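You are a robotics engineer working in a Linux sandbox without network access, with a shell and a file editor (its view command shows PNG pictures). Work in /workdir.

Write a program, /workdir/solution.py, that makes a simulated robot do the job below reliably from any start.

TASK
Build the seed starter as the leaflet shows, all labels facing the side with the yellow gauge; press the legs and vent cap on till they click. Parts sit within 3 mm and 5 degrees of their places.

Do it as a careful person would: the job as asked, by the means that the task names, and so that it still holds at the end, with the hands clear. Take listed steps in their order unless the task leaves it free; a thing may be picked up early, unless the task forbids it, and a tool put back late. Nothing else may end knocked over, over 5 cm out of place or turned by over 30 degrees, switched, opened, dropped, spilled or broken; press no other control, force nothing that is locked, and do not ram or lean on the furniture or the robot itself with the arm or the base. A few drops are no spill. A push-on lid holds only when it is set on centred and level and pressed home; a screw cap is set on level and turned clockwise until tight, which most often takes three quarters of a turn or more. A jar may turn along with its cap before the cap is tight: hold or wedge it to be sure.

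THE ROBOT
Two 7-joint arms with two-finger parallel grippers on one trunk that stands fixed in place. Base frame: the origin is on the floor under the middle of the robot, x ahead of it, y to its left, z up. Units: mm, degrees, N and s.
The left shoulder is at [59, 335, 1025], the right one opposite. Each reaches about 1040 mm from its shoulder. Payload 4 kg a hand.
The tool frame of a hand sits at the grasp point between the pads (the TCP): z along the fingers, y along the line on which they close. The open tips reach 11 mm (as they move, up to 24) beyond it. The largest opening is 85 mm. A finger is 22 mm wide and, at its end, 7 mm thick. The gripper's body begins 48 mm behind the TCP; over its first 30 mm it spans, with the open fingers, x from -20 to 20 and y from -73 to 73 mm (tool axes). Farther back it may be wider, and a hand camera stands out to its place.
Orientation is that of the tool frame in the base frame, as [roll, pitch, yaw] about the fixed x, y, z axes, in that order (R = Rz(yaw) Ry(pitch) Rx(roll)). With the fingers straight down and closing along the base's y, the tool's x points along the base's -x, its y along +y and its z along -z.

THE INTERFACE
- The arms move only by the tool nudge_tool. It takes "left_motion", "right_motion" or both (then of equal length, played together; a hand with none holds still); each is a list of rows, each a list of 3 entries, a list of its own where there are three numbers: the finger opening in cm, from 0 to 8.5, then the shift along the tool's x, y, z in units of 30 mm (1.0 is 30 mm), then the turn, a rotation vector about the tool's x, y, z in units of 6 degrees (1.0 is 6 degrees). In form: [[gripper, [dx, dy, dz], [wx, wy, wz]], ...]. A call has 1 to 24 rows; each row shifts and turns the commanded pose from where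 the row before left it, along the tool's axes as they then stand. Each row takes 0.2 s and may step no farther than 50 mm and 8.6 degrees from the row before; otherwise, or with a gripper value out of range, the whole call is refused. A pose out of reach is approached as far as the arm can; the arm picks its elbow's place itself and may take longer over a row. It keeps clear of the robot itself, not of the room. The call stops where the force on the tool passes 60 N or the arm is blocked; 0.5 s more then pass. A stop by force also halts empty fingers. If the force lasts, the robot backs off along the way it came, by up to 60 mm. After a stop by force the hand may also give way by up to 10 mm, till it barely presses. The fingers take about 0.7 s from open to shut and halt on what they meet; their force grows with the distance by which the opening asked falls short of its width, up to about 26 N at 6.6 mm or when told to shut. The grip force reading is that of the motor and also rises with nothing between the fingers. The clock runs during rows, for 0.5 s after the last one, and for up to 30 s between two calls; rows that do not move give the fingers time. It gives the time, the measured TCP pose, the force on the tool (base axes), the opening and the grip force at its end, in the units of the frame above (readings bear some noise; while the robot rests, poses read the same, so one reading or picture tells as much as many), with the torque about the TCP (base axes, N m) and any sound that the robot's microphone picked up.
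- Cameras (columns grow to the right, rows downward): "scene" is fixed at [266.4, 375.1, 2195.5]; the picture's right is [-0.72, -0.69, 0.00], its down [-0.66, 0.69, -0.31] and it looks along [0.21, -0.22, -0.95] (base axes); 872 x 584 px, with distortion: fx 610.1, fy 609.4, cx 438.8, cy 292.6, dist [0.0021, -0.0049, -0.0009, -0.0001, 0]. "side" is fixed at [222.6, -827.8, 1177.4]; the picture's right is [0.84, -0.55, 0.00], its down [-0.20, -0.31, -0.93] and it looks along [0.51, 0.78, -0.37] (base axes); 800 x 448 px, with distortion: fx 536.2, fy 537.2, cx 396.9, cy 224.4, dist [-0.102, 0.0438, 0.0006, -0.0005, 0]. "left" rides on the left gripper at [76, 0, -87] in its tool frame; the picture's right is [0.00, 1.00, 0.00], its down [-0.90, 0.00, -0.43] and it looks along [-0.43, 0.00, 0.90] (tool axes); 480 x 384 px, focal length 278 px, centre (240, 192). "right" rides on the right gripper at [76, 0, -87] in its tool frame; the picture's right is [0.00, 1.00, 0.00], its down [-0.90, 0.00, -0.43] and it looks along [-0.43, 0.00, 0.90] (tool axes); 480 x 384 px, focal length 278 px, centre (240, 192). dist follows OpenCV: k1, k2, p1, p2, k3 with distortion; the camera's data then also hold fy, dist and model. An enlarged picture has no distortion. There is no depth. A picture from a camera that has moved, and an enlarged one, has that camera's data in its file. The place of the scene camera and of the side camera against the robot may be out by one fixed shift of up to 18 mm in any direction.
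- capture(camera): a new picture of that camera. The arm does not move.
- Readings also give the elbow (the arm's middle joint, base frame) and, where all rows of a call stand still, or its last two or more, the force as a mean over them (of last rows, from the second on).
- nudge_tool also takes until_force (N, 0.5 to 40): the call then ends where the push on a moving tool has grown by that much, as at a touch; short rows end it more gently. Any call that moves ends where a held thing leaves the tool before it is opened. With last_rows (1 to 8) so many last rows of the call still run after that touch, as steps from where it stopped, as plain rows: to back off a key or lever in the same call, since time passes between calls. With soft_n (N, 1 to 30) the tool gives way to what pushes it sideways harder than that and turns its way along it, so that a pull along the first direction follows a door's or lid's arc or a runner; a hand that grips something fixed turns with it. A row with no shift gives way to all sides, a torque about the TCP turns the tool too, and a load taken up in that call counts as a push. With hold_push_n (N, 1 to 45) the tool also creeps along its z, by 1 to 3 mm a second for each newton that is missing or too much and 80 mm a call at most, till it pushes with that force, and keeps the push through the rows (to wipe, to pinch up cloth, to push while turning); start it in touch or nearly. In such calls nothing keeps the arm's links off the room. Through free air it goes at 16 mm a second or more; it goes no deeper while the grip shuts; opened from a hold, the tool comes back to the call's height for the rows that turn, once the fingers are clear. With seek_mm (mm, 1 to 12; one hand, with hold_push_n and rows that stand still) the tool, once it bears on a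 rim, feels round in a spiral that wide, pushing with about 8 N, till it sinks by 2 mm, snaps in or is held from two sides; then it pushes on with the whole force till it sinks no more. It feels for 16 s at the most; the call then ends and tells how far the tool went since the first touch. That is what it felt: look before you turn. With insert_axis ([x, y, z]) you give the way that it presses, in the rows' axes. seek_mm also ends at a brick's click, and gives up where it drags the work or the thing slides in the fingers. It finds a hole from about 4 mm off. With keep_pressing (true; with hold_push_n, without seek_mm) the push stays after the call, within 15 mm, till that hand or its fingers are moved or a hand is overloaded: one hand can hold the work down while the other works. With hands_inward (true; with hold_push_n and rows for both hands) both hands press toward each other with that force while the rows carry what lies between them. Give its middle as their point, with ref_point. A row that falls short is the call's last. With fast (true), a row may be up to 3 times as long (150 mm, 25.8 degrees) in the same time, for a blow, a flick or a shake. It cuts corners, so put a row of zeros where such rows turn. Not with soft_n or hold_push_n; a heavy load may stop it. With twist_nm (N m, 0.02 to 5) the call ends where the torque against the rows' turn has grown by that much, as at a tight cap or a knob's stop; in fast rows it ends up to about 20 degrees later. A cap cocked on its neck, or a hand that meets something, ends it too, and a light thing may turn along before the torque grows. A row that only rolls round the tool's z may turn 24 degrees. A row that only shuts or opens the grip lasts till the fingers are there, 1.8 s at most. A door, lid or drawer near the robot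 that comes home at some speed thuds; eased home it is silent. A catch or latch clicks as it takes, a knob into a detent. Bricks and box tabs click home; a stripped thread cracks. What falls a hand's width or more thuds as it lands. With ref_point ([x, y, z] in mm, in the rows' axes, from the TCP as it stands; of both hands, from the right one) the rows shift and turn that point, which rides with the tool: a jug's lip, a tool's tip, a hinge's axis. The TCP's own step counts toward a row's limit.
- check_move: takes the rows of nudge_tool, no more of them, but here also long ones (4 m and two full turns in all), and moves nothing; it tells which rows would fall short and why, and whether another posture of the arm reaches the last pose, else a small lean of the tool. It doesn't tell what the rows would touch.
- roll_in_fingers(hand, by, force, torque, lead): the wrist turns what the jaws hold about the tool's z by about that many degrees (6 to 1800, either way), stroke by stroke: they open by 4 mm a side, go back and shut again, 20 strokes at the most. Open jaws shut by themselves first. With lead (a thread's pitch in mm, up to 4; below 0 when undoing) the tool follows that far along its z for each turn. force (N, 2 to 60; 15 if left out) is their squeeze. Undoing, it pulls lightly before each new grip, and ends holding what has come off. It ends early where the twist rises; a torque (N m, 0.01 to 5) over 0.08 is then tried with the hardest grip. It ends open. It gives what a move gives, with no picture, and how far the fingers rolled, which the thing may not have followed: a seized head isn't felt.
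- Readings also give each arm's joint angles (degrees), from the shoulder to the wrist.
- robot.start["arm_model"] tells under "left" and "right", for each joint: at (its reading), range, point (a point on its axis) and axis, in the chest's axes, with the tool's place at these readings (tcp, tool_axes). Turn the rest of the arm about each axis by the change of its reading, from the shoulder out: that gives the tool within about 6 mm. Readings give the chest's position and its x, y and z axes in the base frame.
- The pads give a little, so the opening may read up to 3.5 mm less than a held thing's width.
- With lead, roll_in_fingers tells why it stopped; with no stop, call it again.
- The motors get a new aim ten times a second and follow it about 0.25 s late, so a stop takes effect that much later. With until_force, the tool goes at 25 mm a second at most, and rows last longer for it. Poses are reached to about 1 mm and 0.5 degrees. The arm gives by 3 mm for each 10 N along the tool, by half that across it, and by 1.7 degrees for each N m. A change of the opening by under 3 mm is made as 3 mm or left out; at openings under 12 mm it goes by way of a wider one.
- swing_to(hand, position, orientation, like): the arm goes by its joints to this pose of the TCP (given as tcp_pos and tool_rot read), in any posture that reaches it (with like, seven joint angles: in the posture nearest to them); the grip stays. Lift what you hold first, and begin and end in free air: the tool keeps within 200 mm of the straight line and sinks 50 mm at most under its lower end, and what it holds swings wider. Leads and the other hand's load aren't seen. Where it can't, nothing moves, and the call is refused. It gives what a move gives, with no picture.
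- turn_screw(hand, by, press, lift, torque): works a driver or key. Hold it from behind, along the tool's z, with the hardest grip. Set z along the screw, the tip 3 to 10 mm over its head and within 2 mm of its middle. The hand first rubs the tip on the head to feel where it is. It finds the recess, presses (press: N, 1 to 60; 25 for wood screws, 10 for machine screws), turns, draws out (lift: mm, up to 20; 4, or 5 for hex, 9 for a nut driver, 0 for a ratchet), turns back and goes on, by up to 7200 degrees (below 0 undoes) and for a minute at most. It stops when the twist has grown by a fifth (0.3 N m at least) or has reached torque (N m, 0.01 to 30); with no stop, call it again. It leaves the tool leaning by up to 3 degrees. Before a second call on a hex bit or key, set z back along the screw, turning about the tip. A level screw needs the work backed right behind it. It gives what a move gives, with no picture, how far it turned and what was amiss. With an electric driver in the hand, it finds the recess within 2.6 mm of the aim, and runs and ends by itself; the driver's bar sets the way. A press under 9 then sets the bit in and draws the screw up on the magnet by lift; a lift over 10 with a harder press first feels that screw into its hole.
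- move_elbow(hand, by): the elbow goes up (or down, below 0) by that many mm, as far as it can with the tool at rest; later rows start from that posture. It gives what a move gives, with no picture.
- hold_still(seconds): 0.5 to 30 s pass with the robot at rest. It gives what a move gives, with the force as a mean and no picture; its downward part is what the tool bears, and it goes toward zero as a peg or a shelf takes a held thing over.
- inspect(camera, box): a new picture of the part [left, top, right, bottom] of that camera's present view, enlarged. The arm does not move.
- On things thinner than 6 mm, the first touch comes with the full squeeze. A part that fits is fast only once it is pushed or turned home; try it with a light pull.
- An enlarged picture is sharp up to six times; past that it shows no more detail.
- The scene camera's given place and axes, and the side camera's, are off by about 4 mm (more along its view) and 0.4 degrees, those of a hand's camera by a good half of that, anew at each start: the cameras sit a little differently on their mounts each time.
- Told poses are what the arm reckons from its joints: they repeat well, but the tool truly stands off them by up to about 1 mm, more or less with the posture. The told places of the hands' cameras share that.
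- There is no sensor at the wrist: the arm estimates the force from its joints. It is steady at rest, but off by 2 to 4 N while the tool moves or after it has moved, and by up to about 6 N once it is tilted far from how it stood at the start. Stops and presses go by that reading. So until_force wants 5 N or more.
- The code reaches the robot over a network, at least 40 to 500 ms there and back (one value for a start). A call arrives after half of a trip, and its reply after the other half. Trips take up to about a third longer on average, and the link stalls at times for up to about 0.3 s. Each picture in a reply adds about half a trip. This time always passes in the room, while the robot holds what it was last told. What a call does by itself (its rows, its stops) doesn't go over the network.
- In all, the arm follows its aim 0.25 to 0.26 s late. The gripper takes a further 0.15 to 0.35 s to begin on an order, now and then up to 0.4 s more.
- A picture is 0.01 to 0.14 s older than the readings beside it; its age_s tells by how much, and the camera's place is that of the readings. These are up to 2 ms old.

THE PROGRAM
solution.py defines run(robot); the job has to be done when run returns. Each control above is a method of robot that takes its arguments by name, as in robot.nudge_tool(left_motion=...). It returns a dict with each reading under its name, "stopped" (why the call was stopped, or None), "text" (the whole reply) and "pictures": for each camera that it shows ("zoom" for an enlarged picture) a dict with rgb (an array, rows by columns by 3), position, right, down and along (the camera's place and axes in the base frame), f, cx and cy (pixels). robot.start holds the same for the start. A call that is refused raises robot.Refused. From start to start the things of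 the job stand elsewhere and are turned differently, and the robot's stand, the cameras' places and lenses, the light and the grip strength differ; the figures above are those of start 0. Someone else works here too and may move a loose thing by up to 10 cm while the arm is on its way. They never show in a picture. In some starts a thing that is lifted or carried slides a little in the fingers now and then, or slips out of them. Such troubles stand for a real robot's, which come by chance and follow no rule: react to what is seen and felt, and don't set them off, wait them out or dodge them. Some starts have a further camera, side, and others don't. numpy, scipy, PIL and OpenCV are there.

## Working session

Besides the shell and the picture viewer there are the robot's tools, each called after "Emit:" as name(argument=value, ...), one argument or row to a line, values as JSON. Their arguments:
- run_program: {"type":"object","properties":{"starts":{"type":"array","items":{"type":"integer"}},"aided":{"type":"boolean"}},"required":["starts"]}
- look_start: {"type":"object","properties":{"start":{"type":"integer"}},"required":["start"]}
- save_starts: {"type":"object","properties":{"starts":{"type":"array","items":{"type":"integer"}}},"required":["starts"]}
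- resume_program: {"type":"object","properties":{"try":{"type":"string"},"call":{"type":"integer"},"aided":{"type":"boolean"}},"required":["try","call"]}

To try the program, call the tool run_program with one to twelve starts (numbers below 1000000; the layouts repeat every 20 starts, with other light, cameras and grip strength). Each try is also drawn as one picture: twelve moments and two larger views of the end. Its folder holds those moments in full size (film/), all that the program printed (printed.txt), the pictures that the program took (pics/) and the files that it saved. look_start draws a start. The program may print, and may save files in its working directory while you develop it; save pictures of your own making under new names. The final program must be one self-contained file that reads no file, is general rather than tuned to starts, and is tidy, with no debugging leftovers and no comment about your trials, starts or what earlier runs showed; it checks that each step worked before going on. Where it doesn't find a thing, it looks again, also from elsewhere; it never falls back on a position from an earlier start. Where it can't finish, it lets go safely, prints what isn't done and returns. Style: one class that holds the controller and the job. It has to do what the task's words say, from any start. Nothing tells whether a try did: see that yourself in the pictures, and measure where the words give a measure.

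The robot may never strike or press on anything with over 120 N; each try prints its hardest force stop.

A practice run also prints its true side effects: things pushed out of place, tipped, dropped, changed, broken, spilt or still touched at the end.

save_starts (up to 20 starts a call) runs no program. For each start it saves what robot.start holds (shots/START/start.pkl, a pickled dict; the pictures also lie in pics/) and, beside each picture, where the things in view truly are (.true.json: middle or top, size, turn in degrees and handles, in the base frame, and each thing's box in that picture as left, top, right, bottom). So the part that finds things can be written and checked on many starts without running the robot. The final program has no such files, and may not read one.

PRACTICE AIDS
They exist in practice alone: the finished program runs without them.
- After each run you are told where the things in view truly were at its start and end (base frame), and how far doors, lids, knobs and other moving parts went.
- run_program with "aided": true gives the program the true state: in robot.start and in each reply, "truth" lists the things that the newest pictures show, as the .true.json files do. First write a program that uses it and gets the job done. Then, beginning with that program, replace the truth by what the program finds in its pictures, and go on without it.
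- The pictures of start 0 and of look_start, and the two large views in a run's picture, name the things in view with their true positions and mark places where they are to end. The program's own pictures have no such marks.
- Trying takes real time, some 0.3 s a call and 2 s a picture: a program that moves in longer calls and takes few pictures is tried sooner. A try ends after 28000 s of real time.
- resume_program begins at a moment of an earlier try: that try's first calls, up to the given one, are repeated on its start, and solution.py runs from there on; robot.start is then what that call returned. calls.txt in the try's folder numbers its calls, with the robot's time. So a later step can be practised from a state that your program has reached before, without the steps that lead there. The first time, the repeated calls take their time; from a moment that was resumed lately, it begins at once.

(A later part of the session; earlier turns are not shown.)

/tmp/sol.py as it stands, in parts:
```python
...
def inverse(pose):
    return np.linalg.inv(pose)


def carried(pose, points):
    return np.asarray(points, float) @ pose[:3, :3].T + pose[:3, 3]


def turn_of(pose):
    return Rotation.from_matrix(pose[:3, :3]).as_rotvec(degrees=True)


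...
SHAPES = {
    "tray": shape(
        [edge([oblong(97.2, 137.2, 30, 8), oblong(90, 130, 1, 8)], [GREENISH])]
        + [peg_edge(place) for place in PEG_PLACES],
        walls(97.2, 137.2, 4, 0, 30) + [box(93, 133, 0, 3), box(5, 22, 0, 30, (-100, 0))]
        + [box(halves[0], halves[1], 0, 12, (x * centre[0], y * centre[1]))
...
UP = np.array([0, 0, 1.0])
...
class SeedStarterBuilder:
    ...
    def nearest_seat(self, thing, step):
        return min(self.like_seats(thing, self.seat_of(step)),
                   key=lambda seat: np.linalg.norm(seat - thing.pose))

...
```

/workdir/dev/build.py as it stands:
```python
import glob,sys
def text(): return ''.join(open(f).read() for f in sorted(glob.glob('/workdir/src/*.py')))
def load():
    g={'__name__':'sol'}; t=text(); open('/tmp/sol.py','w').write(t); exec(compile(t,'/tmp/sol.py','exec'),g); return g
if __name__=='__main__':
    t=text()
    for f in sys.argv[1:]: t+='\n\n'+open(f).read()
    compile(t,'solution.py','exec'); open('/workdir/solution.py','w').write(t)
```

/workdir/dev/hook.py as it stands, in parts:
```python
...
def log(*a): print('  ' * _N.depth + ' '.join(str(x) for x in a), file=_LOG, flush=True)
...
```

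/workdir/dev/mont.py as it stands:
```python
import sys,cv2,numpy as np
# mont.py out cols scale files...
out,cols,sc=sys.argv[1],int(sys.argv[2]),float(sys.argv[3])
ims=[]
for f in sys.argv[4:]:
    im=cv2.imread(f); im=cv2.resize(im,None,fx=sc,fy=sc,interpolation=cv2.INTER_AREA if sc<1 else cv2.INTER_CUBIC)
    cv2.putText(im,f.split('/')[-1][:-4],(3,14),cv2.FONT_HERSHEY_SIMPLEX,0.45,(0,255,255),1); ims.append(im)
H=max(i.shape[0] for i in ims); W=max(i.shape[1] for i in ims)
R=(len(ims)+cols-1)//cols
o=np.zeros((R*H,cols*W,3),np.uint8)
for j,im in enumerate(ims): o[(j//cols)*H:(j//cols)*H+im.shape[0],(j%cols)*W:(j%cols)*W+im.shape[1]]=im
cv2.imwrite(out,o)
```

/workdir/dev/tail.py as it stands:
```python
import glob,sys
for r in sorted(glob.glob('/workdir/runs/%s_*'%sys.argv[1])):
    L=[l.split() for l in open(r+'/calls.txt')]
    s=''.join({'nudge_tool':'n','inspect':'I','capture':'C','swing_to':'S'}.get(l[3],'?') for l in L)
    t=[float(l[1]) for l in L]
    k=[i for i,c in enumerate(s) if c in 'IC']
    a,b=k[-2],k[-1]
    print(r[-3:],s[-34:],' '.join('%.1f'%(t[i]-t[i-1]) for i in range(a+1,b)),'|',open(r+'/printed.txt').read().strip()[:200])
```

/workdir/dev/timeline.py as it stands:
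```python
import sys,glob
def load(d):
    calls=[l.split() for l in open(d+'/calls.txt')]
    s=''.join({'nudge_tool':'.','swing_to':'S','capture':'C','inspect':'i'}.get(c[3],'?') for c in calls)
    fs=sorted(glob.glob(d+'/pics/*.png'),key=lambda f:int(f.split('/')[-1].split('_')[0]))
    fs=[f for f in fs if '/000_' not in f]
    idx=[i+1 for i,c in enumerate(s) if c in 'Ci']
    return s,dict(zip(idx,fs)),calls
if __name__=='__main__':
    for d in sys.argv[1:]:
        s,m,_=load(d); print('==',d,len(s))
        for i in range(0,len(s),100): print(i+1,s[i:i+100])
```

Emit:
run_program(
  starts=[116,117,118,119,120,121,122,123,126,127,129,135],
)

```text
start 116: the program ran to its end; ended at 982 s after 503 calls; force stops 0; side effects: none; picture: runs/052_start116/film.png
truly, at the start (base frame, mm): pot deck middle [826.0, -341.0, 760.0], turned -81.0 degrees; sown pot middle [657.0, 401.0, 770.0], turned 17.0 degrees; sown pot middle [575.0, 344.0, 770.0], turned 169.0 degrees; sown pot middle [565.0, 257.0, 770.0], turned 136.0 degrees; sown pot middle [642.0, 507.0, 770.0], turned -13.0 degrees; sown pot middle [552.0, 442.0, 770.0], turned -30.0 degrees; sown pot middle [661.0, 280.0, 770.0], turned 106.0 degrees; red pot label middle [650.0, -231.0, 786.0], turned -96.0 degrees; yellow pot label middle [662.0, -118.0, 786.0], turned -96.0 degrees; blue pot label middle [654.0, -193.0, 786.0], turned -96.0 degrees; red pot label middle [658.0, -155.0, 786.0], turned -96.0 degrees; yellow pot label middle [646.0, -269.0, 786.0], turned -96.0 degrees; blue pot label middle [642.0, -307.0, 786.0], turned -96.0 degrees; humidity dome middle [803.0, 419.0, 794.0], turned -90.0 degrees; deck leg middle [554.0, -65.0, 748.0], turned 15.0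 degrees; deck leg middle [546.0, -1.0, 748.0], turned 89.0 degrees
truly, at the end (base frame, mm): pot deck middle [717.0, 71.0, 791.0], turned -90.0 degrees; sown pot middle [657.0, 401.0, 770.0], turned 17.0 degrees; sown pot middle [753.0, 11.0, 774.0], turned 89.0 degrees; sown pot middle [752.0, 70.0, 774.0], turned 90.0 degrees; sown pot middle [642.0, 507.0, 770.0], turned -13.0 degrees; sown pot middle [552.0, 442.0, 770.0], turned -30.0 degrees; sown pot middle [754.0, 130.0, 774.0], turned 90.0 degrees; red pot label middle [650.0, -231.0, 786.0], turned -96.0 degrees; yellow pot label middle [662.0, -118.0, 786.0], turned -96.0 degrees; blue pot label middle [654.0, -193.0, 786.0], turned -96.0 degrees; red pot label middle [658.0, -155.0, 786.0], turned -96.0 degrees; yellow pot label middle [646.0, -269.0, 786.0], turned -96.0 degrees; blue pot label middle [642.0, -307.0, 786.0], turned -96.0 degrees; humidity dome middle [803.0, 419.0, 794.0], turned -90.0 degrees; deck leg middle [767.0, 172.0, 769.0], turned 0.0 degrees; deck leg middle [766.0, -32.0, 769.0], turned -1.0 degrees
Failed in seating the pot. Not in place: pot, pot, pot, pot, red label, yellow label, blue label, red label, yellow label, blue label, dome, cap.

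start 117: the program ran to its end; ended at 1033 s after 518 calls; force stops 0; side effects: none; picture: runs/052_start117/film.png
truly, at the start (base frame, mm): pot deck middle [616.0, -300.0, 760.0], turned -78.0 degrees; sown pot middle [525.0, 521.0, 770.0], turned 95.0 degrees; sown pot middle [419.0, 299.0, 770.0], turned -150.0 degrees; sown pot middle [351.0, 107.0, 770.0], turned 101.0 degrees; sown pot middle [577.0, 239.0, 770.0], turned -80.0 degrees; sown pot middle [409.0, 215.0, 770.0], turned -149.0 degrees; sown pot middle [715.0, 62.0, 770.0], turned 92.0 degrees; red pot label middle [458.0, -321.0, 786.0], turned -84.0 degrees; yellow pot label middle [445.0, -208.0, 786.0], turned -84.0 degrees; blue pot label middle [454.0, -284.0, 786.0], turned -84.0 degrees; red pot label middle [449.0, -246.0, 786.0], turned -84.0 degrees; yellow pot label middle [462.0, -359.0, 786.0], turned -84.0 degrees; blue pot label middle [466.0, -397.0, 786.0], turned -84.0 degrees; humidity dome middle [698.0, 428.0, 794.0], turned -173.0 degrees; deck leg middle [366.0, -427.0, 748.0], turned -131.0 degrees; deck leg middle [665.0, -61.0, 748.0], turned 60.0 degrees
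truly, at the end (base frame, mm): pot deck middle [515.0, 20.0, 791.0], turned 89.0 degrees; sown pot middle [478.0, -40.0, 774.0], turned -90.0 degrees; sown pot middle [478.0, 20.0, 774.0], turned 90.0 degrees; sown pot middle [550.0, -40.0, 774.0], turned 90.0 degrees; sown pot middle [551.0, 80.0, 774.0], turned -91.0 degrees; sown pot middle [479.0, 80.0, 774.0], turned 89.0 degrees; sown pot middle [550.0, 20.0, 774.0], turned 89.0 degrees; red pot label middle [479.0, 82.0, 812.0], turned -91.0 degrees; yellow pot label middle [550.0, 19.0, 812.0], turned -91.0 degrees; blue pot label middle [549.0, -39.0, 812.0], turned -91.0 degrees; red pot label middle [551.0, 81.0, 812.0], turned -91.0 degrees; yellow pot label middle [478.0, 21.0, 812.0], turned -90.0 degrees; blue pot label middle [477.0, -40.0, 812.0], turned -91.0 degrees; humidity dome middle [516.0, 20.0, 845.0], turned 89.0 degrees; deck leg middle [466.0, 123.0, 769.0], turned -1.0 degrees; deck leg middle [566.0, 122.0, 769.0], turned -1.0 degrees

start 118: the program ran to its end; ended at 1269 s after 569 calls; force stops 0; side effects: none; picture: runs/052_start118/film.png
truly, at the start (base frame, mm): pot deck middle [664.0, -333.0, 760.0], turned -102.0 degrees; sown pot middle [403.0, 539.0, 770.0], turned -72.0 degrees; sown pot middle [404.0, 406.0, 770.0], turned -92.0 degrees; sown pot middle [740.0, 151.0, 770.0], turned -32.0 degrees; sown pot middle [490.0, 487.0, 770.0], turned 104.0 degrees; sown pot middle [506.0, 310.0, 770.0], turned 178.0 degrees; sown pot middle [714.0, 67.0, 770.0], turned 86.0 degrees; red pot label middle [507.0, -314.0, 786.0], turned -87.0 degrees; yellow pot label middle [501.0, -200.0, 786.0], turned -87.0 degrees; blue pot label middle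 [505.0, -276.0, 786.0], turned -87.0 degrees; red pot label middle [503.0, -238.0, 786.0], turned -87.0 degrees; yellow pot label middle [509.0, -352.0, 786.0], turned -87.0 degrees; blue pot label middle [511.0, -390.0, 786.0], turned -87.0 degrees; humidity dome middle [768.0, 357.0, 794.0], turned -87.0 degrees; deck leg middle [442.0, -249.0, 748.0], turned 5.0 degrees; deck leg middle [373.0, -277.0, 748.0], turned 76.0 degrees
truly, at the end (base frame, mm): pot deck middle [566.0, 70.0, 791.0], turned -90.0 degrees; sown pot middle [530.0, 10.0, 774.0], turned 90.0 degrees; sown pot middle [531.0, 130.0, 774.0], turned -90.0 degrees; sown pot middle [602.0, 69.0, 774.0], turned -90.0 degrees; sown pot middle [530.0, 69.0, 774.0], turned -90.0 degrees; sown pot middle [602.0, 10.0, 774.0], turned 90.0 degrees; sown pot middle [603.0, 130.0, 774.0], turned 90.0 degrees; red pot label middle [531.0, 131.0, 812.0], turned -90.0 degrees; yellow pot label middle [602.0, 69.0, 812.0], turned -90.0 degrees; blue pot label middle [603.0, 10.0, 812.0], turned -90.0 degrees; red pot label middle [603.0, 130.0, 812.0], turned -90.0 degrees; yellow pot label middle [531.0, 69.0, 812.0], turned -90.0 degrees; blue pot label middle [530.0, 11.0, 812.0], turned -90.0 degrees; humidity dome middle [567.0, 71.0, 845.0], turned -90.0 degrees; deck leg middle [516.0, -31.0, 769.0], turned -15.0 degrees; deck leg middle [517.0, 173.0, 769.0], turned -14.0 degrees

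start 119: the program ran to its end; ended at 984 s after 523 calls; force stops 0; side effects: none; picture: runs/052_start119/film.png
truly, at the start (base frame, mm): pot deck middle [816.0, -246.0, 760.0], turned -97.0 degrees; sown pot middle [624.0, 444.0, 770.0], turned -125.0 degrees; sown pot middle [544.0, 569.0, 770.0], turned -120.0 degrees; sown pot middle [557.0, -25.0, 770.0], turned -157.0 degrees; sown pot middle [669.0, 321.0, 770.0], turned -53.0 degrees; sown pot middle [550.0, 254.0, 770.0], turned 77.0 degrees; sown pot middle [717.0, 587.0, 770.0], turned 13.0 degrees; red pot label middle [672.0, -239.0, 786.0], turned -92.0 degrees; yellow pot label middle [677.0, -125.0, 786.0], turned -92.0 degrees; blue pot label middle [674.0, -201.0, 786.0], turned -92.0 degrees; red pot label middle [676.0, -163.0, 786.0], turned -92.0 degrees; yellow pot label middle [671.0, -277.0, 786.0], turned -92.0 degrees; blue pot label middle [669.0, -315.0, 786.0], turned -92.0 degrees; humidity dome middle [812.0, 371.0, 794.0], turned 88.0 degrees; deck leg middle [742.0, -447.0, 748.0], turned 169.0 degrees; deck leg middle [554.0, -97.0, 748.0], turned -139.0 degrees
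truly, at the end (base frame, mm): pot deck middle [716.0, 69.0, 791.0], turned -90.0 degrees; sown pot middle [680.0, 129.0, 774.0], turned 90.0 degrees; sown pot middle [680.0, 68.0, 774.0], turned 90.0 degrees; sown pot middle [752.0, 68.0, 774.0], turned 90.0 degrees; sown pot middle [752.0, 128.0, 774.0], turned -90.0 degrees; sown pot middle [751.0, 8.0, 774.0], turned 90.0 degrees; sown pot middle [680.0, 8.0, 774.0], turned -90.0 degrees; red pot label middle [680.0, 128.0, 812.0], turned -90.0 degrees; yellow pot label middle [752.0, 68.0, 812.0], turned -90.0 degrees; blue pot label middle [752.0, 9.0, 812.0], turned -90.0 degrees; red pot label middle [752.0, 128.0, 812.0], turned -90.0 degrees; yellow pot label middle [680.0, 68.0, 812.0], turned -90.0 degrees; blue pot label middle [680.0, 8.0, 812.0], turned -90.0 degrees; humidity dome middle [717.0, 69.0, 845.0], turned 90.0 degrees; deck leg middle [766.0, -33.0, 769.0], turned -27.0 degrees; deck leg middle [666.0, 171.0, 769.0], turned -180.0 degrees

start 120: the program ran to its end; ended at 1160 s after 586 calls; force stops 0; side effects: none; picture: runs/052_start120/film.png
truly, at the start (base frame, mm): pot deck middle [852.0, -336.0, 758.0], turned -76.0 degrees; sown pot middle [555.0, 393.0, 770.0], turned -117.0 degrees; sown pot middle [623.0, 282.0, 770.0], turned -137.0 degrees; sown pot middle [557.0, 174.0, 770.0], turned 71.0 degrees; sown pot middle [609.0, 546.0, 770.0], turned 13.0 degrees; sown pot middle [882.0, 163.0, 770.0], turned -60.0 degrees; sown pot middle [553.0, 16.0, 770.0], turned -151.0 degrees; red pot label middle [635.0, -314.0, 786.0], turned -94.0 degrees; yellow pot label middle [644.0, -200.0, 786.0], turned -94.0 degrees; blue pot label middle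 [638.0, -276.0, 786.0], turned -94.0 degrees; red pot label middle [641.0, -238.0, 786.0], turned -94.0 degrees; yellow pot label middle [633.0, -352.0, 786.0], turned -94.0 degrees; blue pot label middle [630.0, -390.0, 786.0], turned -94.0 degrees; humidity dome middle [911.0, 409.0, 794.0], turned 16.0 degrees; deck leg middle [694.0, -224.0, 748.0], turned 94.0 degrees; deck leg middle [557.0, -69.0, 748.0], turned 34.0 degrees
truly, at the end (base frame, mm): pot deck middle [717.0, 19.0, 791.0], turned -90.0 degrees; sown pot middle [680.0, 19.0, 774.0], turned 90.0 degrees; sown pot middle [681.0, 80.0, 774.0], turned -90.0 degrees; sown pot middle [752.0, -41.0, 774.0], turned 90.0 degrees; sown pot middle [680.0, -41.0, 774.0], turned -90.0 degrees; sown pot middle [753.0, 19.0, 774.0], turned -90.0 degrees; sown pot middle [753.0, 79.0, 774.0], turned -90.0 degrees; red pot label middle [681.0, 80.0, 812.0], turned -90.0 degrees; yellow pot label middle [753.0, 19.0, 812.0], turned -90.0 degrees; blue pot label middle [753.0, -42.0, 812.0], turned -90.0 degrees; red pot label middle [753.0, 79.0, 812.0], turned -91.0 degrees; yellow pot label middle [681.0, 19.0, 812.0], turned -90.0 degrees; blue pot label middle [681.0, -42.0, 812.0], turned -90.0 degrees; humidity dome middle [718.0, 18.0, 845.0], turned -90.0 degrees; deck leg middle [767.0, 121.0, 769.0], turned -32.0 degrees; deck leg middle [766.0, -83.0, 769.0], turned -1.0 degrees

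start 121: the program ran to its end; ended at 1261 s after 605 calls; force stops 0; side effects: none; picture: runs/052_start121/film.png
truly, at the start (base frame, mm): pot deck middle [735.0, -441.0, 760.0], turned 91.0 degrees; sown pot middle [475.0, 158.0, 770.0], turned 88.0 degrees; sown pot middle [582.0, 444.0, 770.0], turned 90.0 degrees; sown pot middle [569.0, 204.0, 770.0], turned -1.0 degrees; sown pot middle [462.0, 319.0, 770.0], turned -11.0 degrees; sown pot middle [543.0, 315.0, 770.0], turned -102.0 degrees; sown pot middle [775.0, 68.0, 770.0], turned 97.0 degrees; red pot label middle [571.0, -405.0, 786.0], turned -96.0 degrees; yellow pot label middle [583.0, -291.0, 786.0], turned -96.0 degrees; blue pot label middle [575.0, -367.0, 786.0], turned -96.0 degrees; red pot label middle [579.0, -329.0, 786.0], turned -96.0 degrees; yellow pot label middle [567.0, -443.0, 786.0], turned -96.0 degrees; blue pot label middle [564.0, -480.0, 786.0], turned -96.0 degrees; humidity dome middle [801.0, 295.0, 794.0], turned -151.0 degrees; deck leg middle [490.0, -461.0, 748.0], turned -79.0 degrees; deck leg middle [528.0, -230.0, 748.0], turned -22.0 degrees
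truly, at the end (base frame, mm): pot deck middle [615.0, -30.0, 791.0], turned -90.0 degrees; sown pot middle [650.0, -90.0, 774.0], turned 90.0 degrees; sown pot middle [578.0, -90.0, 774.0], turned -90.0 degrees; sown pot middle [650.0, -30.0, 774.0], turned -90.0 degrees; sown pot middle [578.0, -30.0, 774.0], turned -90.0 degrees; sown pot middle [578.0, 30.0, 774.0], turned -90.0 degrees; sown pot middle [650.0, 30.0, 774.0], turned 90.0 degrees; red pot label middle [578.0, 30.0, 812.0], turned -90.0 degrees; yellow pot label middle [650.0, -30.0, 812.0], turned -90.0 degrees; blue pot label middle [650.0, -90.0, 812.0], turned -90.0 degrees; red pot label middle [650.0, 31.0, 812.0], turned 90.0 degrees; yellow pot label middle [578.0, -30.0, 812.0], turned -90.0 degrees; blue pot label middle [578.0, -91.0, 812.0], turned -90.0 degrees; humidity dome middle [616.0, -30.0, 845.0], turned 90.0 degrees; deck leg middle [564.0, -132.0, 769.0], turned 1.0 degrees; deck leg middle [664.0, -132.0, 769.0], turned -2.0 degrees

start 122: the program ran to its end; ended at 1283 s after 569 calls; force stops 0; side effects: none; picture: runs/052_start122/film.png
truly, at the start (base frame, mm): pot deck middle [581.0, -190.0, 760.0], turned -88.0 degrees; sown pot middle [337.0, 255.0, 770.0], turned -81.0 degrees; sown pot middle [682.0, 314.0, 770.0], turned 70.0 degrees; sown pot middle [433.0, 470.0, 770.0], turned -47.0 degrees; sown pot middle [482.0, 615.0, 770.0], turned 106.0 degrees; sown pot middle [351.0, 483.0, 770.0], turned -80.0 degrees; sown pot middle [457.0, 345.0, 770.0], turned 72.0 degrees; red pot label middle [444.0, -186.0, 786.0], turned -94.0 degrees; yellow pot label middle [453.0, -72.0, 786.0], turned -94.0 degrees; blue pot label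 middle [447.0, -148.0, 786.0], turned -94.0 degrees; red pot label middle [450.0, -110.0, 786.0], turned -94.0 degrees; yellow pot label middle [442.0, -223.0, 786.0], turned -94.0 degrees; blue pot label middle [439.0, -261.0, 786.0], turned -94.0 degrees; humidity dome middle [669.0, 500.0, 794.0], turned -153.0 degrees; deck leg middle [321.0, -183.0, 748.0], turned 65.0 degrees; deck leg middle [308.0, 81.0, 748.0], turned -107.0 degrees
truly, at the end (base frame, mm): pot deck middle [516.0, 120.0, 791.0], turned -90.0 degrees; sown pot middle [552.0, 59.0, 774.0], turned -90.0 degrees; sown pot middle [552.0, 180.0, 774.0], turned 90.0 degrees; sown pot middle [480.0, 179.0, 774.0], turned -90.0 degrees; sown pot middle [480.0, 60.0, 774.0], turned -90.0 degrees; sown pot middle [480.0, 119.0, 774.0], turned 90.0 degrees; sown pot middle [552.0, 119.0, 774.0], turned -90.0 degrees; red pot label middle [481.0, 180.0, 812.0], turned -90.0 degrees; yellow pot label middle [551.0, 120.0, 812.0], turned -90.0 degrees; blue pot label middle [552.0, 59.0, 812.0], turned -90.0 degrees; red pot label middle [552.0, 179.0, 812.0], turned -90.0 degrees; yellow pot label middle [480.0, 120.0, 812.0], turned -90.0 degrees; blue pot label middle [479.0, 60.0, 812.0], turned -90.0 degrees; humidity dome middle [517.0, 120.0, 845.0], turned -91.0 degrees; deck leg middle [466.0, 18.0, 769.0], turned -135.0 degrees; deck leg middle [566.0, 222.0, 769.0], turned 14.0 degrees

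start 123: the program ran to its end; ended at 1270 s after 608 calls; force stops 0; side effects: none; picture: runs/052_start123/film.png
truly, at the start (base frame, mm): pot deck middle [759.0, -267.0, 760.0], turned 79.0 degrees; sown pot middle [576.0, 563.0, 770.0], turned -131.0 degrees; sown pot middle [520.0, 278.0, 770.0], turned 39.0 degrees; sown pot middle [861.0, 199.0, 770.0], turned 106.0 degrees; sown pot middle [673.0, 280.0, 770.0], turned -126.0 degrees; sown pot middle [682.0, 384.0, 770.0], turned -70.0 degrees; sown pot middle [512.0, 365.0, 770.0], turned 67.0 degrees; red pot label middle [596.0, -261.0, 786.0], turned -90.0 degrees; yellow pot label middle [596.0, -147.0, 786.0], turned -90.0 degrees; blue pot label middle [596.0, -223.0, 786.0], turned -90.0 degrees; red pot label middle [596.0, -185.0, 786.0], turned -90.0 degrees; yellow pot label middle [596.0, -299.0, 786.0], turned -90.0 degrees; blue pot label middle [596.0, -337.0, 786.0], turned -90.0 degrees; humidity dome middle [871.0, 411.0, 794.0], turned -106.0 degrees; deck leg middle [681.0, -428.0, 748.0], turned -177.0 degrees; deck leg middle [504.0, 28.0, 748.0], turned -108.0 degrees
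truly, at the end (base frame, mm): pot deck middle [666.0, 70.0, 791.0], turned 90.0 degrees; sown pot middle [629.0, 69.0, 774.0], turned 90.0 degrees; sown pot middle [702.0, 70.0, 774.0], turned -90.0 degrees; sown pot middle [630.0, 9.0, 774.0], turned 90.0 degrees; sown pot middle [701.0, 129.0, 774.0], turned 90.0 degrees; sown pot middle [702.0, 9.0, 774.0], turned -90.0 degrees; sown pot middle [630.0, 130.0, 774.0], turned 90.0 degrees; red pot label middle [630.0, 130.0, 812.0], turned -90.0 degrees; yellow pot label middle [702.0, 71.0, 812.0], turned -89.0 degrees; blue pot label middle [702.0, 8.0, 812.0], turned -90.0 degrees; red pot label middle [701.0, 130.0, 812.0], turned -90.0 degrees; yellow pot label middle [630.0, 70.0, 812.0], turned -90.0 degrees; blue pot label middle [630.0, 9.0, 812.0], turned -91.0 degrees; humidity dome middle [667.0, 70.0, 845.0], turned -90.0 degrees; deck leg middle [616.0, -33.0, 769.0], turned -120.0 degrees; deck leg middle [717.0, 171.0, 769.0], turned 2.0 degrees

start 126: the program ran to its end; ended at 1068 s after 544 calls; force stops 0; side effects: none; picture: runs/052_start126/film.png
truly, at the start (base frame, mm): pot deck middle [692.0, -242.0, 760.0], turned -90.0 degrees; sown pot middle [482.0, 594.0, 770.0], turned 158.0 degrees; sown pot middle [449.0, 463.0, 770.0], turned 79.0 degrees; sown pot middle [437.0, 282.0, 770.0], turned -25.0 degrees; sown pot middle [523.0, 316.0, 770.0], turned -46.0 degrees; sown pot middle [558.0, 470.0, 770.0], turned 107.0 degrees; sown pot middle [451.0, 184.0, 770.0], turned 145.0 degrees; red pot label middle [546.0, -217.0, 786.0], turned -90.0 degrees; yellow pot label middle [546.0, -103.0, 786.0], turned -90.0 degrees; blue pot label middle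 [546.0, -179.0, 786.0], turned -90.0 degrees; red pot label middle [546.0, -141.0, 786.0], turned -90.0 degrees; yellow pot label middle [546.0, -255.0, 786.0], turned -90.0 degrees; blue pot label middle [547.0, -293.0, 786.0], turned -90.0 degrees; humidity dome middle [762.0, 440.0, 794.0], turned -59.0 degrees; deck leg middle [684.0, -442.0, 748.0], turned 122.0 degrees; deck leg middle [427.0, -152.0, 748.0], turned -98.0 degrees
truly, at the end (base frame, mm): pot deck middle [615.0, 70.0, 791.0], turned -90.0 degrees; sown pot middle [580.0, 10.0, 774.0], turned 90.0 degrees; sown pot middle [580.0, 70.0, 774.0], turned -90.0 degrees; sown pot middle [652.0, 11.0, 774.0], turned -90.0 degrees; sown pot middle [652.0, 70.0, 774.0], turned -90.0 degrees; sown pot middle [580.0, 131.0, 774.0], turned 90.0 degrees; sown pot middle [652.0, 130.0, 774.0], turned 90.0 degrees; red pot label middle [580.0, 130.0, 812.0], turned -90.0 degrees; yellow pot label middle [652.0, 70.0, 812.0], turned -90.0 degrees; blue pot label middle [652.0, 11.0, 812.0], turned -90.0 degrees; red pot label middle [651.0, 129.0, 812.0], turned -90.0 degrees; yellow pot label middle [580.0, 69.0, 812.0], turned -90.0 degrees; blue pot label middle [579.0, 10.0, 812.0], turned -90.0 degrees; humidity dome middle [616.0, 69.0, 845.0], turned -90.0 degrees; deck leg middle [566.0, -32.0, 769.0], turned -120.0 degrees; deck leg middle [666.0, 172.0, 769.0], turned 2.0 degrees

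start 127: the program ran to its end; ended at 1100 s after 550 calls; force stops 0; side effects: none; picture: runs/052_start127/film.png
truly, at the start (base frame, mm): pot deck middle [727.0, -307.0, 759.0], turned -92.0 degrees; sown pot middle [444.0, 375.0, 770.0], turned 144.0 degrees; sown pot middle [492.0, 279.0, 770.0], turned -110.0 degrees; sown pot middle [655.0, 270.0, 770.0], turned -82.0 degrees; sown pot middle [539.0, 408.0, 770.0], turned 139.0 degrees; sown pot middle [487.0, 599.0, 770.0], turned -23.0 degrees; sown pot middle [778.0, 186.0, 770.0], turned 109.0 degrees; red pot label middle [575.0, -251.0, 786.0], turned -84.0 degrees; yellow pot label middle [563.0, -138.0, 786.0], turned -84.0 degrees; blue pot label middle [571.0, -214.0, 786.0], turned -84.0 degrees; red pot label middle [567.0, -176.0, 786.0], turned -84.0 degrees; yellow pot label middle [579.0, -289.0, 786.0], turned -84.0 degrees; blue pot label middle [582.0, -327.0, 786.0], turned -84.0 degrees; humidity dome middle [673.0, 491.0, 794.0], turned -86.0 degrees; deck leg middle [457.0, 145.0, 748.0], turned 72.0 degrees; deck leg middle [457.0, 65.0, 748.0], turned 46.0 degrees
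truly, at the end (base frame, mm): pot deck middle [616.0, 71.0, 791.0], turned -90.0 degrees; sown pot middle [581.0, 131.0, 774.0], turned 90.0 degrees; sown pot middle [653.0, 11.0, 774.0], turned 90.0 degrees; sown pot middle [653.0, 131.0, 774.0], turned -90.0 degrees; sown pot middle [581.0, 71.0, 774.0], turned 90.0 degrees; sown pot middle [581.0, 11.0, 774.0], turned -90.0 degrees; sown pot middle [653.0, 71.0, 774.0], turned 90.0 degrees; red pot label middle [580.0, 132.0, 812.0], turned -90.0 degrees; yellow pot label middle [652.0, 71.0, 812.0], turned -90.0 degrees; blue pot label middle [653.0, 11.0, 812.0], turned -90.0 degrees; red pot label middle [653.0, 130.0, 812.0], turned -90.0 degrees; yellow pot label middle [581.0, 70.0, 812.0], turned -90.0 degrees; blue pot label middle [580.0, 11.0, 812.0], turned -90.0 degrees; humidity dome middle [618.0, 71.0, 845.0], turned -90.0 degrees; deck leg middle [666.0, 173.0, 769.0], turned 44.0 degrees; deck leg middle [666.0, -31.0, 769.0], turned -102.0 degrees

start 129: the program ran to its end; ended at 1075 s after 551 calls; force stops 0; side effects: none; picture: runs/052_start129/film.png
truly, at the start (base frame, mm): pot deck middle [630.0, -303.0, 760.0], turned -99.0 degrees; sown pot middle [537.0, 517.0, 770.0], turned -154.0 degrees; sown pot middle [356.0, 191.0, 770.0], turned 49.0 degrees; sown pot middle [477.0, 227.0, 770.0], turned 79.0 degrees; sown pot middle [419.0, 419.0, 770.0], turned 130.0 degrees; sown pot middle [375.0, 542.0, 770.0], turned -34.0 degrees; sown pot middle [453.0, 309.0, 770.0], turned 100.0 degrees; red pot label middle [445.0, -316.0, 786.0], turned -97.0 degrees; yellow pot label middle [459.0, -203.0, 786.0], turned -97.0 degrees; blue pot label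 middle [450.0, -279.0, 786.0], turned -97.0 degrees; red pot label middle [455.0, -241.0, 786.0], turned -97.0 degrees; yellow pot label middle [440.0, -354.0, 786.0], turned -97.0 degrees; blue pot label middle [435.0, -392.0, 786.0], turned -97.0 degrees; humidity dome middle [773.0, 373.0, 794.0], turned 40.0 degrees; deck leg middle [344.0, -4.0, 748.0], turned 135.0 degrees; deck leg middle [696.0, -112.0, 748.0], turned -57.0 degrees
truly, at the end (base frame, mm): pot deck middle [516.0, 21.0, 791.0], turned -90.0 degrees; sown pot middle [479.0, 22.0, 774.0], turned 90.0 degrees; sown pot middle [551.0, 22.0, 774.0], turned 90.0 degrees; sown pot middle [551.0, 82.0, 774.0], turned 90.0 degrees; sown pot middle [479.0, 82.0, 774.0], turned 90.0 degrees; sown pot middle [479.0, -38.0, 774.0], turned -90.0 degrees; sown pot middle [551.0, -38.0, 774.0], turned 90.0 degrees; red pot label middle [478.0, 82.0, 812.0], turned -89.0 degrees; yellow pot label middle [551.0, 22.0, 812.0], turned -90.0 degrees; blue pot label middle [550.0, -38.0, 812.0], turned -90.0 degrees; red pot label middle [551.0, 83.0, 812.0], turned -90.0 degrees; yellow pot label middle [478.0, 21.0, 812.0], turned -90.0 degrees; blue pot label middle [479.0, -37.0, 812.0], turned -90.0 degrees; humidity dome middle [517.0, 21.0, 845.0], turned 90.0 degrees; deck leg middle [566.0, 123.0, 769.0], turned -1.0 degrees; deck leg middle [566.0, -81.0, 769.0], turned -121.0 degrees

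start 135: the program ran to its end; ended at 1398 s after 677 calls; force stops 0; side effects: none; picture: runs/052_start135/film.png
truly, at the start (base frame, mm): pot deck middle [817.0, -300.0, 759.0], turned 48.0 degrees; sown pot middle [706.0, 454.0, 770.0], turned -96.0 degrees; sown pot middle [557.0, 134.0, 770.0], turned -91.0 degrees; sown pot middle [563.0, 385.0, 770.0], turned -94.0 degrees; sown pot middle [675.0, 549.0, 770.0], turned -38.0 degrees; sown pot middle [686.0, 343.0, 770.0], turned 141.0 degrees; sown pot middle [635.0, 261.0, 770.0], turned -19.0 degrees; red pot label middle [646.0, -261.0, 786.0], turned -90.0 degrees; yellow pot label middle [646.0, -147.0, 786.0], turned -90.0 degrees; blue pot label middle [646.0, -223.0, 786.0], turned -90.0 degrees; red pot label middle [646.0, -185.0, 786.0], turned -90.0 degrees; yellow pot label middle [646.0, -299.0, 786.0], turned -90.0 degrees; blue pot label middle [646.0, -337.0, 786.0], turned -90.0 degrees; humidity dome middle [862.0, 374.0, 794.0], turned -83.0 degrees; deck leg middle [547.0, 23.0, 748.0], turned 61.0 degrees; deck leg middle [899.0, -73.0, 748.0], turned -43.0 degrees
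truly, at the end (base frame, mm): pot deck middle [716.0, 70.0, 791.0], turned 90.0 degrees; sown pot middle [680.0, 70.0, 774.0], turned 90.0 degrees; sown pot middle [752.0, 70.0, 774.0], turned -90.0 degrees; sown pot middle [680.0, 130.0, 774.0], turned -90.0 degrees; sown pot middle [680.0, 10.0, 774.0], turned -90.0 degrees; sown pot middle [752.0, 10.0, 774.0], turned 90.0 degrees; sown pot middle [751.0, 130.0, 774.0], turned -90.0 degrees; red pot label middle [680.0, 129.0, 812.0], turned -90.0 degrees; yellow pot label middle [751.0, 70.0, 812.0], turned -90.0 degrees; blue pot label middle [752.0, 10.0, 812.0], turned -90.0 degrees; red pot label middle [751.0, 130.0, 812.0], turned -90.0 degrees; yellow pot label middle [680.0, 69.0, 812.0], turned -90.0 degrees; blue pot label middle [680.0, 10.0, 812.0], turned -90.0 degrees; humidity dome middle [717.0, 71.0, 845.0], turned -90.0 degrees; deck leg middle [766.0, 171.0, 769.0], turned 0.0 degrees; deck leg middle [666.0, 171.0, 769.0], turned 20.0 degrees
```

```bash
cd /workdir
python dev/tail.py 052; cat dev/span.py | head -20; python - <<'EOF'
L=[l.split() for l in open('/workdir/runs/052_start116/calls.txt')]
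s=''.join({'nudge_tool':'n','inspect':'I','capture':'C','swing_to':'S'}.get(l[3],'?') for l in L)
for i in range(200,len(s),50): print(i+1,s[i:i+50])
EOF
```

```text
116 nnnnnnnIInnnnnInInnnnnnnIInnnnnInS 1.9 4.9 1.6 1.6 1.5 | Failed in seating the pot. Not in place: pot, pot, pot, pot, red label, yellow label, blue label, red label, yellow label, blue label, dome, cap.
117 InnnnnnnnnInInnnnnnnIInnnnnnnnnInS 1.9 5.7 1.1 1.1 1.1 0.9 1.3 1.2 1.5 | 
118 nnnnnnnnInnnInnnnnnnIInnnnnnnnnInS 2.1 5.6 1.2 1.2 1.2 1.0 1.4 1.1 2.1 | 
119 nnnnnnnnnnInInnnnnnnIInnnnnnnnnInS 1.4 5.2 1.0 1.0 1.0 0.8 1.2 1.0 2.0 | 
120 nnnnnnnnnInInnnnnnnIInnnnnnnnnnInS 1.5 5.5 1.0 1.0 1.0 0.9 1.8 1.0 0.8 1.6 | 
121 nnnnnnnnInInnnnnnnnnICnnnnnnnnnInS 1.5 5.7 1.1 1.1 1.1 0.9 1.3 1.1 2.0 | 
122 nnnInSnnnInnnnnnnnIInnnnnnnnnnnInS 2.1 5.9 1.2 1.3 1.3 1.0 1.5 1.3 1.1 1.0 2.2 | 
123 InnnnnnnnnInInnnnnnnIInnnnnnnnnInS 1.7 5.7 1.2 1.2 1.1 1.0 1.3 1.2 1.6 | 
126 nnnnnnnnnInInnnnnnnnIInnnnnnnnnInS 2.6 5.6 1.0 1.0 1.0 0.9 1.2 1.8 1.9 | 
127 nnnnnnnnnInInnnnnnnnICnnnnnnnnnInS 1.3 5.8 1.1 1.1 1.0 0.9 1.3 1.1 1.4 | 
129 nnnnnnnnnInInnnnnnnnIInnnnnnnnnInS 1.3 5.8 1.0 1.0 1.0 0.8 1.2 1.0 1.9 | 
135 nnnnnnnnnInInnnnnnnnIInnnnnnnnnInS 1.5 5.5 1.3 1.1 0.9 1.7 1.1 0.9 1.5 | 
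import sys,subprocess
sys.path.insert(0,'/workdir/dev')
from timeline import load
d,a,b=sys.argv[1],int(sys.argv[2]),int(sys.argv[3]); cols=sys.argv[4] if len(sys.argv)>4 else '6'; sc=sys.argv[5] if len(sys.argv)>5 else '0.62'
st,m,_=load(d); ks=[k for k in m if a<=k<=b]
print(' '.join(f"{k}:{m[k].split('/')[-1][:-4]}" for k in ks))
subprocess.run(['python','/workdir/dev/mont.py','/tmp/span.png',cols,sc]+[m[k] for k in ks])
201 nnnnnnnnnnnIInnnnnnnnnnnInnInnnnnnnCCnnnnnnnnnInSn
251 nnnInnnnnnnIInnnnnnnInnInnnnnnnIInnnnnnnnnnInnInnn
301 nnnnInnnnnSnnnInnnnnnnIInnnnnInInnnnnnnIInnnnnInIn
351 nnnnnnIInnnnnInInnnnnnnIInnnnnInInnnnnnnIInnnnnInI
401 nnnnnnnIInnnnnInInnnnnnnIInnnnnInInnnnnnnIInnnnnIn
451 InnnnnnnIInnnnnInInnnnnnnIInnnnnInInnnnnnnIInnnnnI
501 nS
```

```bash
cd /workdir && python dev/span.py runs/052_start116 270 400 6 0.6
```

```text
271:314_zoom 274:317_zoom 282:326_zoom 283:327_zoom 294:338_zoom 297:342_zoom 305:350_zoom 315:361_zoom 323:369_zoom 324:370_zoom 330:377_zoom 332:379_zoom 340:387_zoom 341:388_zoom 347:394_zoom 349:396_zoom 357:405_zoom 358:406_zoom 364:412_zoom 366:414_zoom 374:422_zoom 375:423_zoom 381:430_zoom 383:432_zoom 391:440_zoom 392:441_zoom 398:447_zoom 400:449_zoom
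```

View /tmp/span.png

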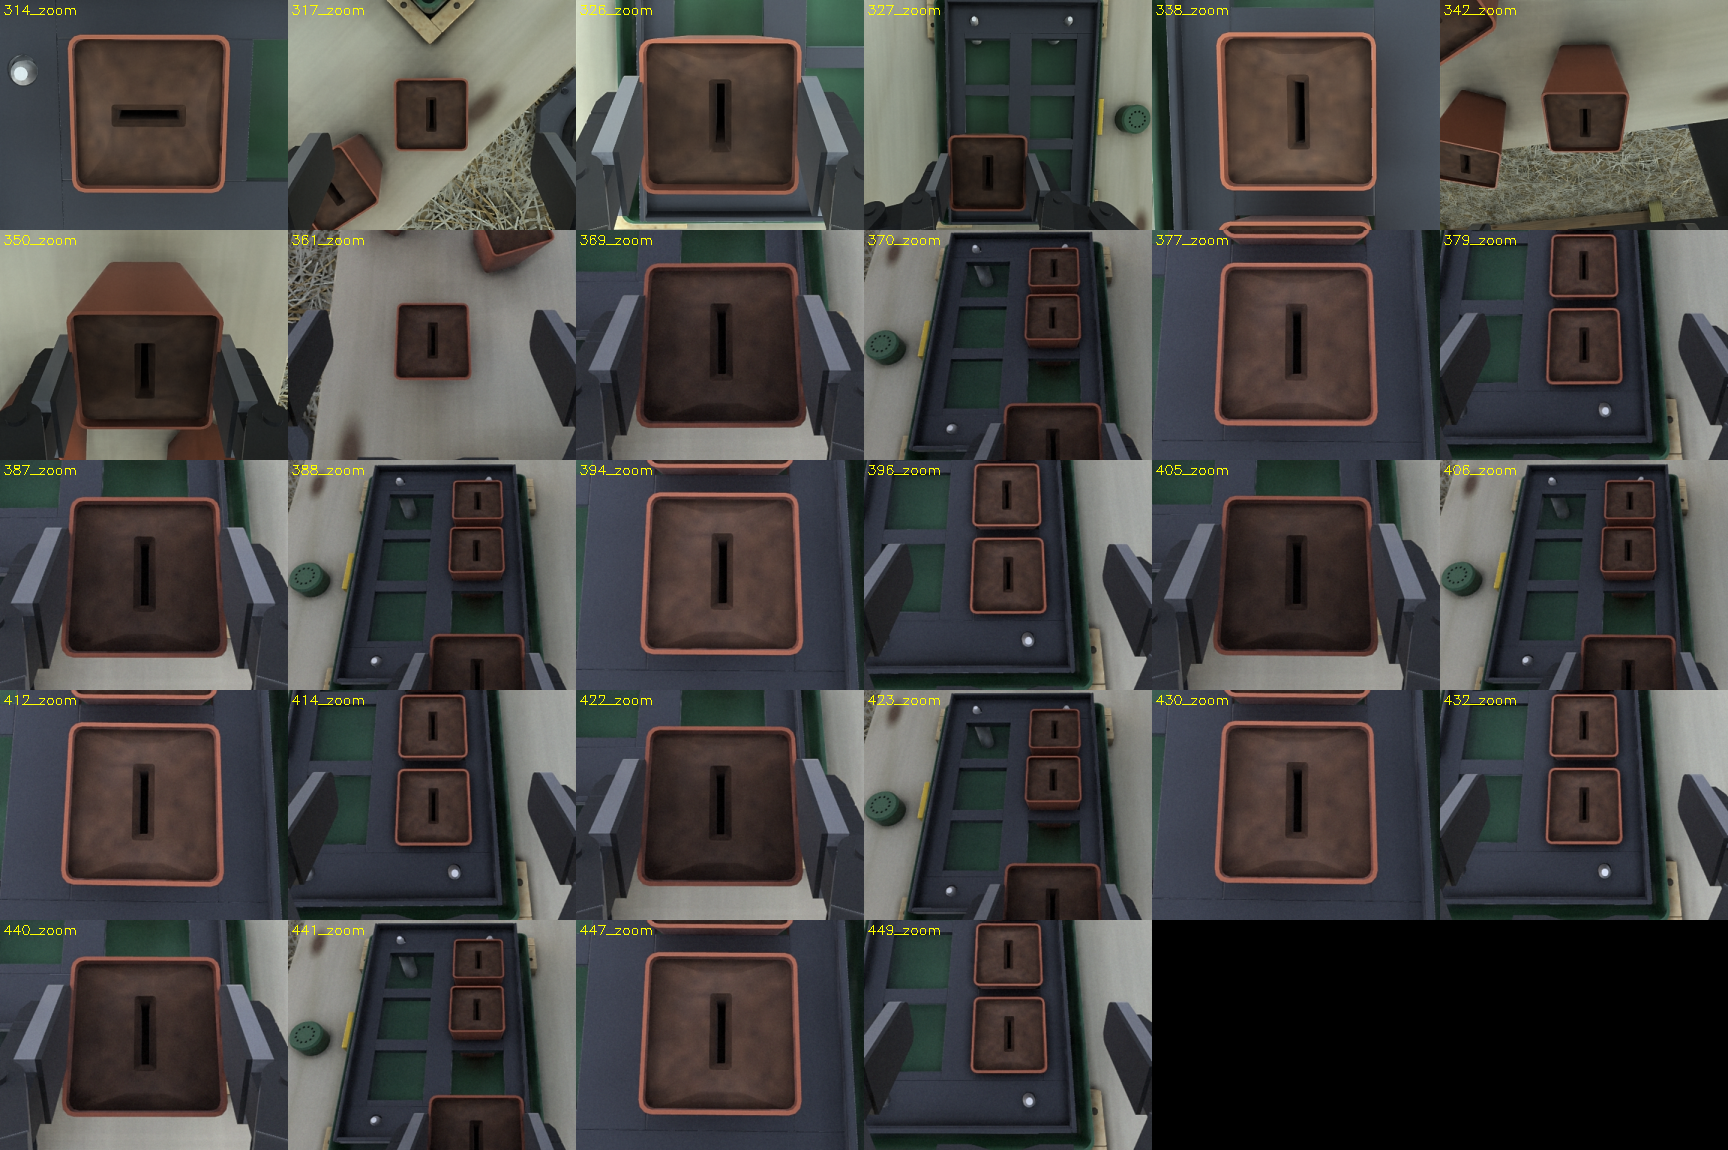

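```bash
cd /workdir && cat > dev/x_stop.py <<'EOF'
# stops after the fourth pot or a few failed seat checks
_sits = _B.sits
def _sits2(self, thing, step):
    r = _sits(self, thing, step)
    model, miss = SHAPES[thing.kind], inverse(self.nearest_seat(thing, step)) @ thing.pose
    middle = UP * model.height / 2
    log('  SITS', thing.kind, r, 'side', (carried(miss, middle) - middle).round(1), 'high %.1f' % (carried(miss, model.points) - model.points)[:, 2].max(), 'turn', turn_of(miss).round(1))
    _N.bad = getattr(_N, 'bad', 0) + (not r)
    if _N.bad > 2 or step is self.steps[8]: raise KeyboardInterrupt
    return r
_B.sits = _sits2
_run1 = _run
def _run(robot):
    try: _run1(robot)
    except KeyboardInterrupt: pass
EOF
python dev/build.py dev/hook.py dev/x_stop.py
```

```text
(no output)
```

Emit:
run_program(
  starts=[116],
  aided=true,
)

```text
start 116: the program ran to its end; ended at 761 s after 361 calls; force stops 0; side effects: none; picture: runs/053_start116/film.png
truly, at the start (base frame, mm): pot deck middle [826.0, -341.0, 760.0], turned -81.0 degrees; sown pot middle [657.0, 401.0, 770.0], turned 17.0 degrees; sown pot middle [575.0, 344.0, 770.0], turned 169.0 degrees; sown pot middle [565.0, 257.0, 770.0], turned 136.0 degrees; sown pot middle [642.0, 507.0, 770.0], turned -13.0 degrees; sown pot middle [552.0, 442.0, 770.0], turned -30.0 degrees; sown pot middle [661.0, 280.0, 770.0], turned 106.0 degrees; red pot label middle [650.0, -231.0, 786.0], turned -96.0 degrees; yellow pot label middle [662.0, -118.0, 786.0], turned -96.0 degrees; blue pot label middle [654.0, -193.0, 786.0], turned -96.0 degrees; red pot label middle [658.0, -155.0, 786.0], turned -96.0 degrees; yellow pot label middle [646.0, -269.0, 786.0], turned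 -96.0 degrees; blue pot label middle [642.0, -307.0, 786.0], turned -96.0 degrees; humidity dome middle [803.0, 419.0, 794.0], turned -90.0 degrees; deck leg middle [554.0, -65.0, 748.0], turned 15.0 degrees; deck leg middle [546.0, -1.0, 748.0], turned 89.0 degrees
truly, at the end (base frame, mm): pot deck middle [717.0, 71.0, 791.0], turned -90.0 degrees; sown pot middle [657.0, 401.0, 770.0], turned 17.0 degrees; sown pot middle [752.0, 11.0, 774.0], turned 91.0 degrees; sown pot middle [753.0, 70.0, 774.0], turned 90.0 degrees; sown pot middle [642.0, 507.0, 770.0], turned -13.0 degrees; sown pot middle [552.0, 442.0, 770.0], turned -30.0 degrees; sown pot middle [754.0, 131.0, 774.0], turned 90.0 degrees; red pot label middle [650.0, -231.0, 786.0], turned -96.0 degrees; yellow pot label middle [662.0, -118.0, 786.0], turned -96.0 degrees; blue pot label middle [654.0, -193.0, 786.0], turned -96.0 degrees; red pot label middle [658.0, -155.0, 786.0], turned -96.0 degrees; yellow pot label middle [646.0, -269.0, 786.0], turned -96.0 degrees; blue pot label middle [642.0, -307.0, 786.0], turned -96.0 degrees; humidity dome middle [803.0, 419.0, 794.0], turned -90.0 degrees; deck leg middle [767.0, 173.0, 769.0], turned -1.0 degrees; deck leg middle [766.0, -31.0, 769.0], turned -3.0 degrees
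```

```bash
cd /workdir && cp dev/solution_final4.py solution.py; grep -n "CAL\|SITS\|install" runs/053_start116/log.txt | cut -c1-230; grep -n -B1 -A3 "> check_seat.* pot" runs/053_start116/log.txt | grep " f[0-9]" | cut -c1-200;  grep -n "f[0-9]* deck" runs/053_start116/log.txt | cut -c1-200
```

```text
24:  CAL table 739.63 [714.7 70.3 739.6 | yaw -0.1 tilt 0.0] [('left', array([ 0.4, -1.4, -0.8]), array([-0.05, -0.01,  0.01])), ('right', array([0.9, 1.2, 0.5]), array([ 0.04,  0.09, -0.09]))]
55:> install leg[764.5 -31.8 743.6 | yaw -0.1 tilt 0.0] @45 t=99
99:> install leg[765.0 172.2 743.6 | yaw -0.1 tilt 0.0] @84 t=187
125:> install leg[664.5 -31.6 743.6 | yaw -0.1 tilt 0.0] @121 t=257
151:> install leg[665.0 172.4 743.6 | yaw -0.1 tilt 0.0] @162 t=339
195:> install deck[714.7 70.3 783.6 | yaw -0.1 tilt 0.0] @223 t=480
217:      SITS deck True side [ 0.7 -0.3 -1.2] high 0.3 turn [-0.5 -0.3 -0.1]
219:> install pot[750.9 130.2 743.6 | yaw -0.1 tilt 0.0] @245 t=519
240:      SITS pot True side [ 0.9 -0.3  1.3] high 1.3 turn [ 0.  -0.1 -0.1]
242:> install pot[750.7 70.2 743.6 | yaw -0.1 tilt 0.0] @270 t=570
275:      SITS pot True side [-0.1 -0.3  1.3] high 1.9 turn [ 1.2 -0.2  0.3]
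277:> install pot[750.6 10.2 743.6 | yaw -0.1 tilt 0.0] @289 t=604
330:    SITS pot False side [-214.   231.7   -1.6] high -1.2 turn [0.8 0.1 0.3]
363:      SITS pot False side [-0.   0.4  4.9] high 5.1 turn [ 0.2 -0.3  0. ]
398:      SITS pot False side [-0.4 -0.1  4.4] high 4.7 turn [ 0.1 -0.6  0.5]
239-    f086 pot 1.00 [753.8 130.4 744.9 | yaw -0.4 tilt 0.1] d [ 0.9 -0.3  1.3] [ 0.  -0.1 -0.1]
274-    f105 pot 0.90 [753.2 71.6 745.0 | yaw 0.1 tilt 1.2] d [-0.1 -0.3  1.3] [ 1.2 -0.2  0.3]
361-    f144 pot 0.82 [754.0 12.6 748.5 | yaw -0.0 tilt 0.3] d [-0.   0.4  4.9] [ 0.2 -0.3  0. ]
362-    f145 pot 0.82 [754.2 12.7 748.6 | yaw -0.0 tilt 0.6] d [0.1 0.4 4.9] [ 0.3 -0.5  0. ]
396-    f165 pot 0.85 [753.4 12.8 748.1 | yaw 0.5 tilt 0.6] d [-0.4 -0.1  4.4] [ 0.1 -0.6  0.5]
397-    f166 pot 0.85 [753.6 12.8 748.1 | yaw 0.5 tilt 0.8] d [-0.3 -0.2  4.5] [ 0.1 -0.7  0.4]
197:    f072 deck 0.79 [826.3 -338.5 751.6 | yaw 8.8 tilt 6.1] d [-1.   3.6  6.8] [ 2.1 -2.3  0.2]
206:      f073 deck 0.94 [715.5 71.0 807.0 | yaw -0.3 tilt 0.9] d [-0.2  0.3 -1.2] [-0.7  0.3  0. ]
215:    f078 deck 0.81 [716.5 71.9 782.4 | yaw -0.2 tilt 0.6] d [ 0.7 -0.3 -1.2] [-0.5 -0.3 -0.1]
216:    f079 deck 0.82 [716.5 71.9 782.4 | yaw -0.2 tilt 0.7] d [ 0.7 -0.3 -1.2] [-0.6 -0.3 -0.1]
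218:    > tick_off deck[716.5 71.9 782.4 | yaw -0.2 tilt 0.6] deck[714.7 70.3 783.6 | yaw -0.1 tilt 0.0] @245 t=519
234:    f085 deck 0.83 [716.4 71.0 783.0 | yaw -0.3 tilt 0.5] d [ 0.  -1.  -0.6] [ 0.4  0.3 -0.1]
269:    f104 deck 0.75 [717.2 71.4 783.3 | yaw -0.2 tilt 0.2] d [ 0.7  0.4 -0.4] [0.2 0.  0.1]
356:    f143 deck 0.73 [717.9 72.1 785.7 | yaw -0.1 tilt 0.3] d [0.7 0.8 2.1] [-0.3  0.2  0.2]
391:    f164 deck 0.81 [717.5 72.9 784.9 | yaw 0.0 tilt 0.3] d [-0.5  0.7  1.2] [ 0.3 -0.1  0.1]
```

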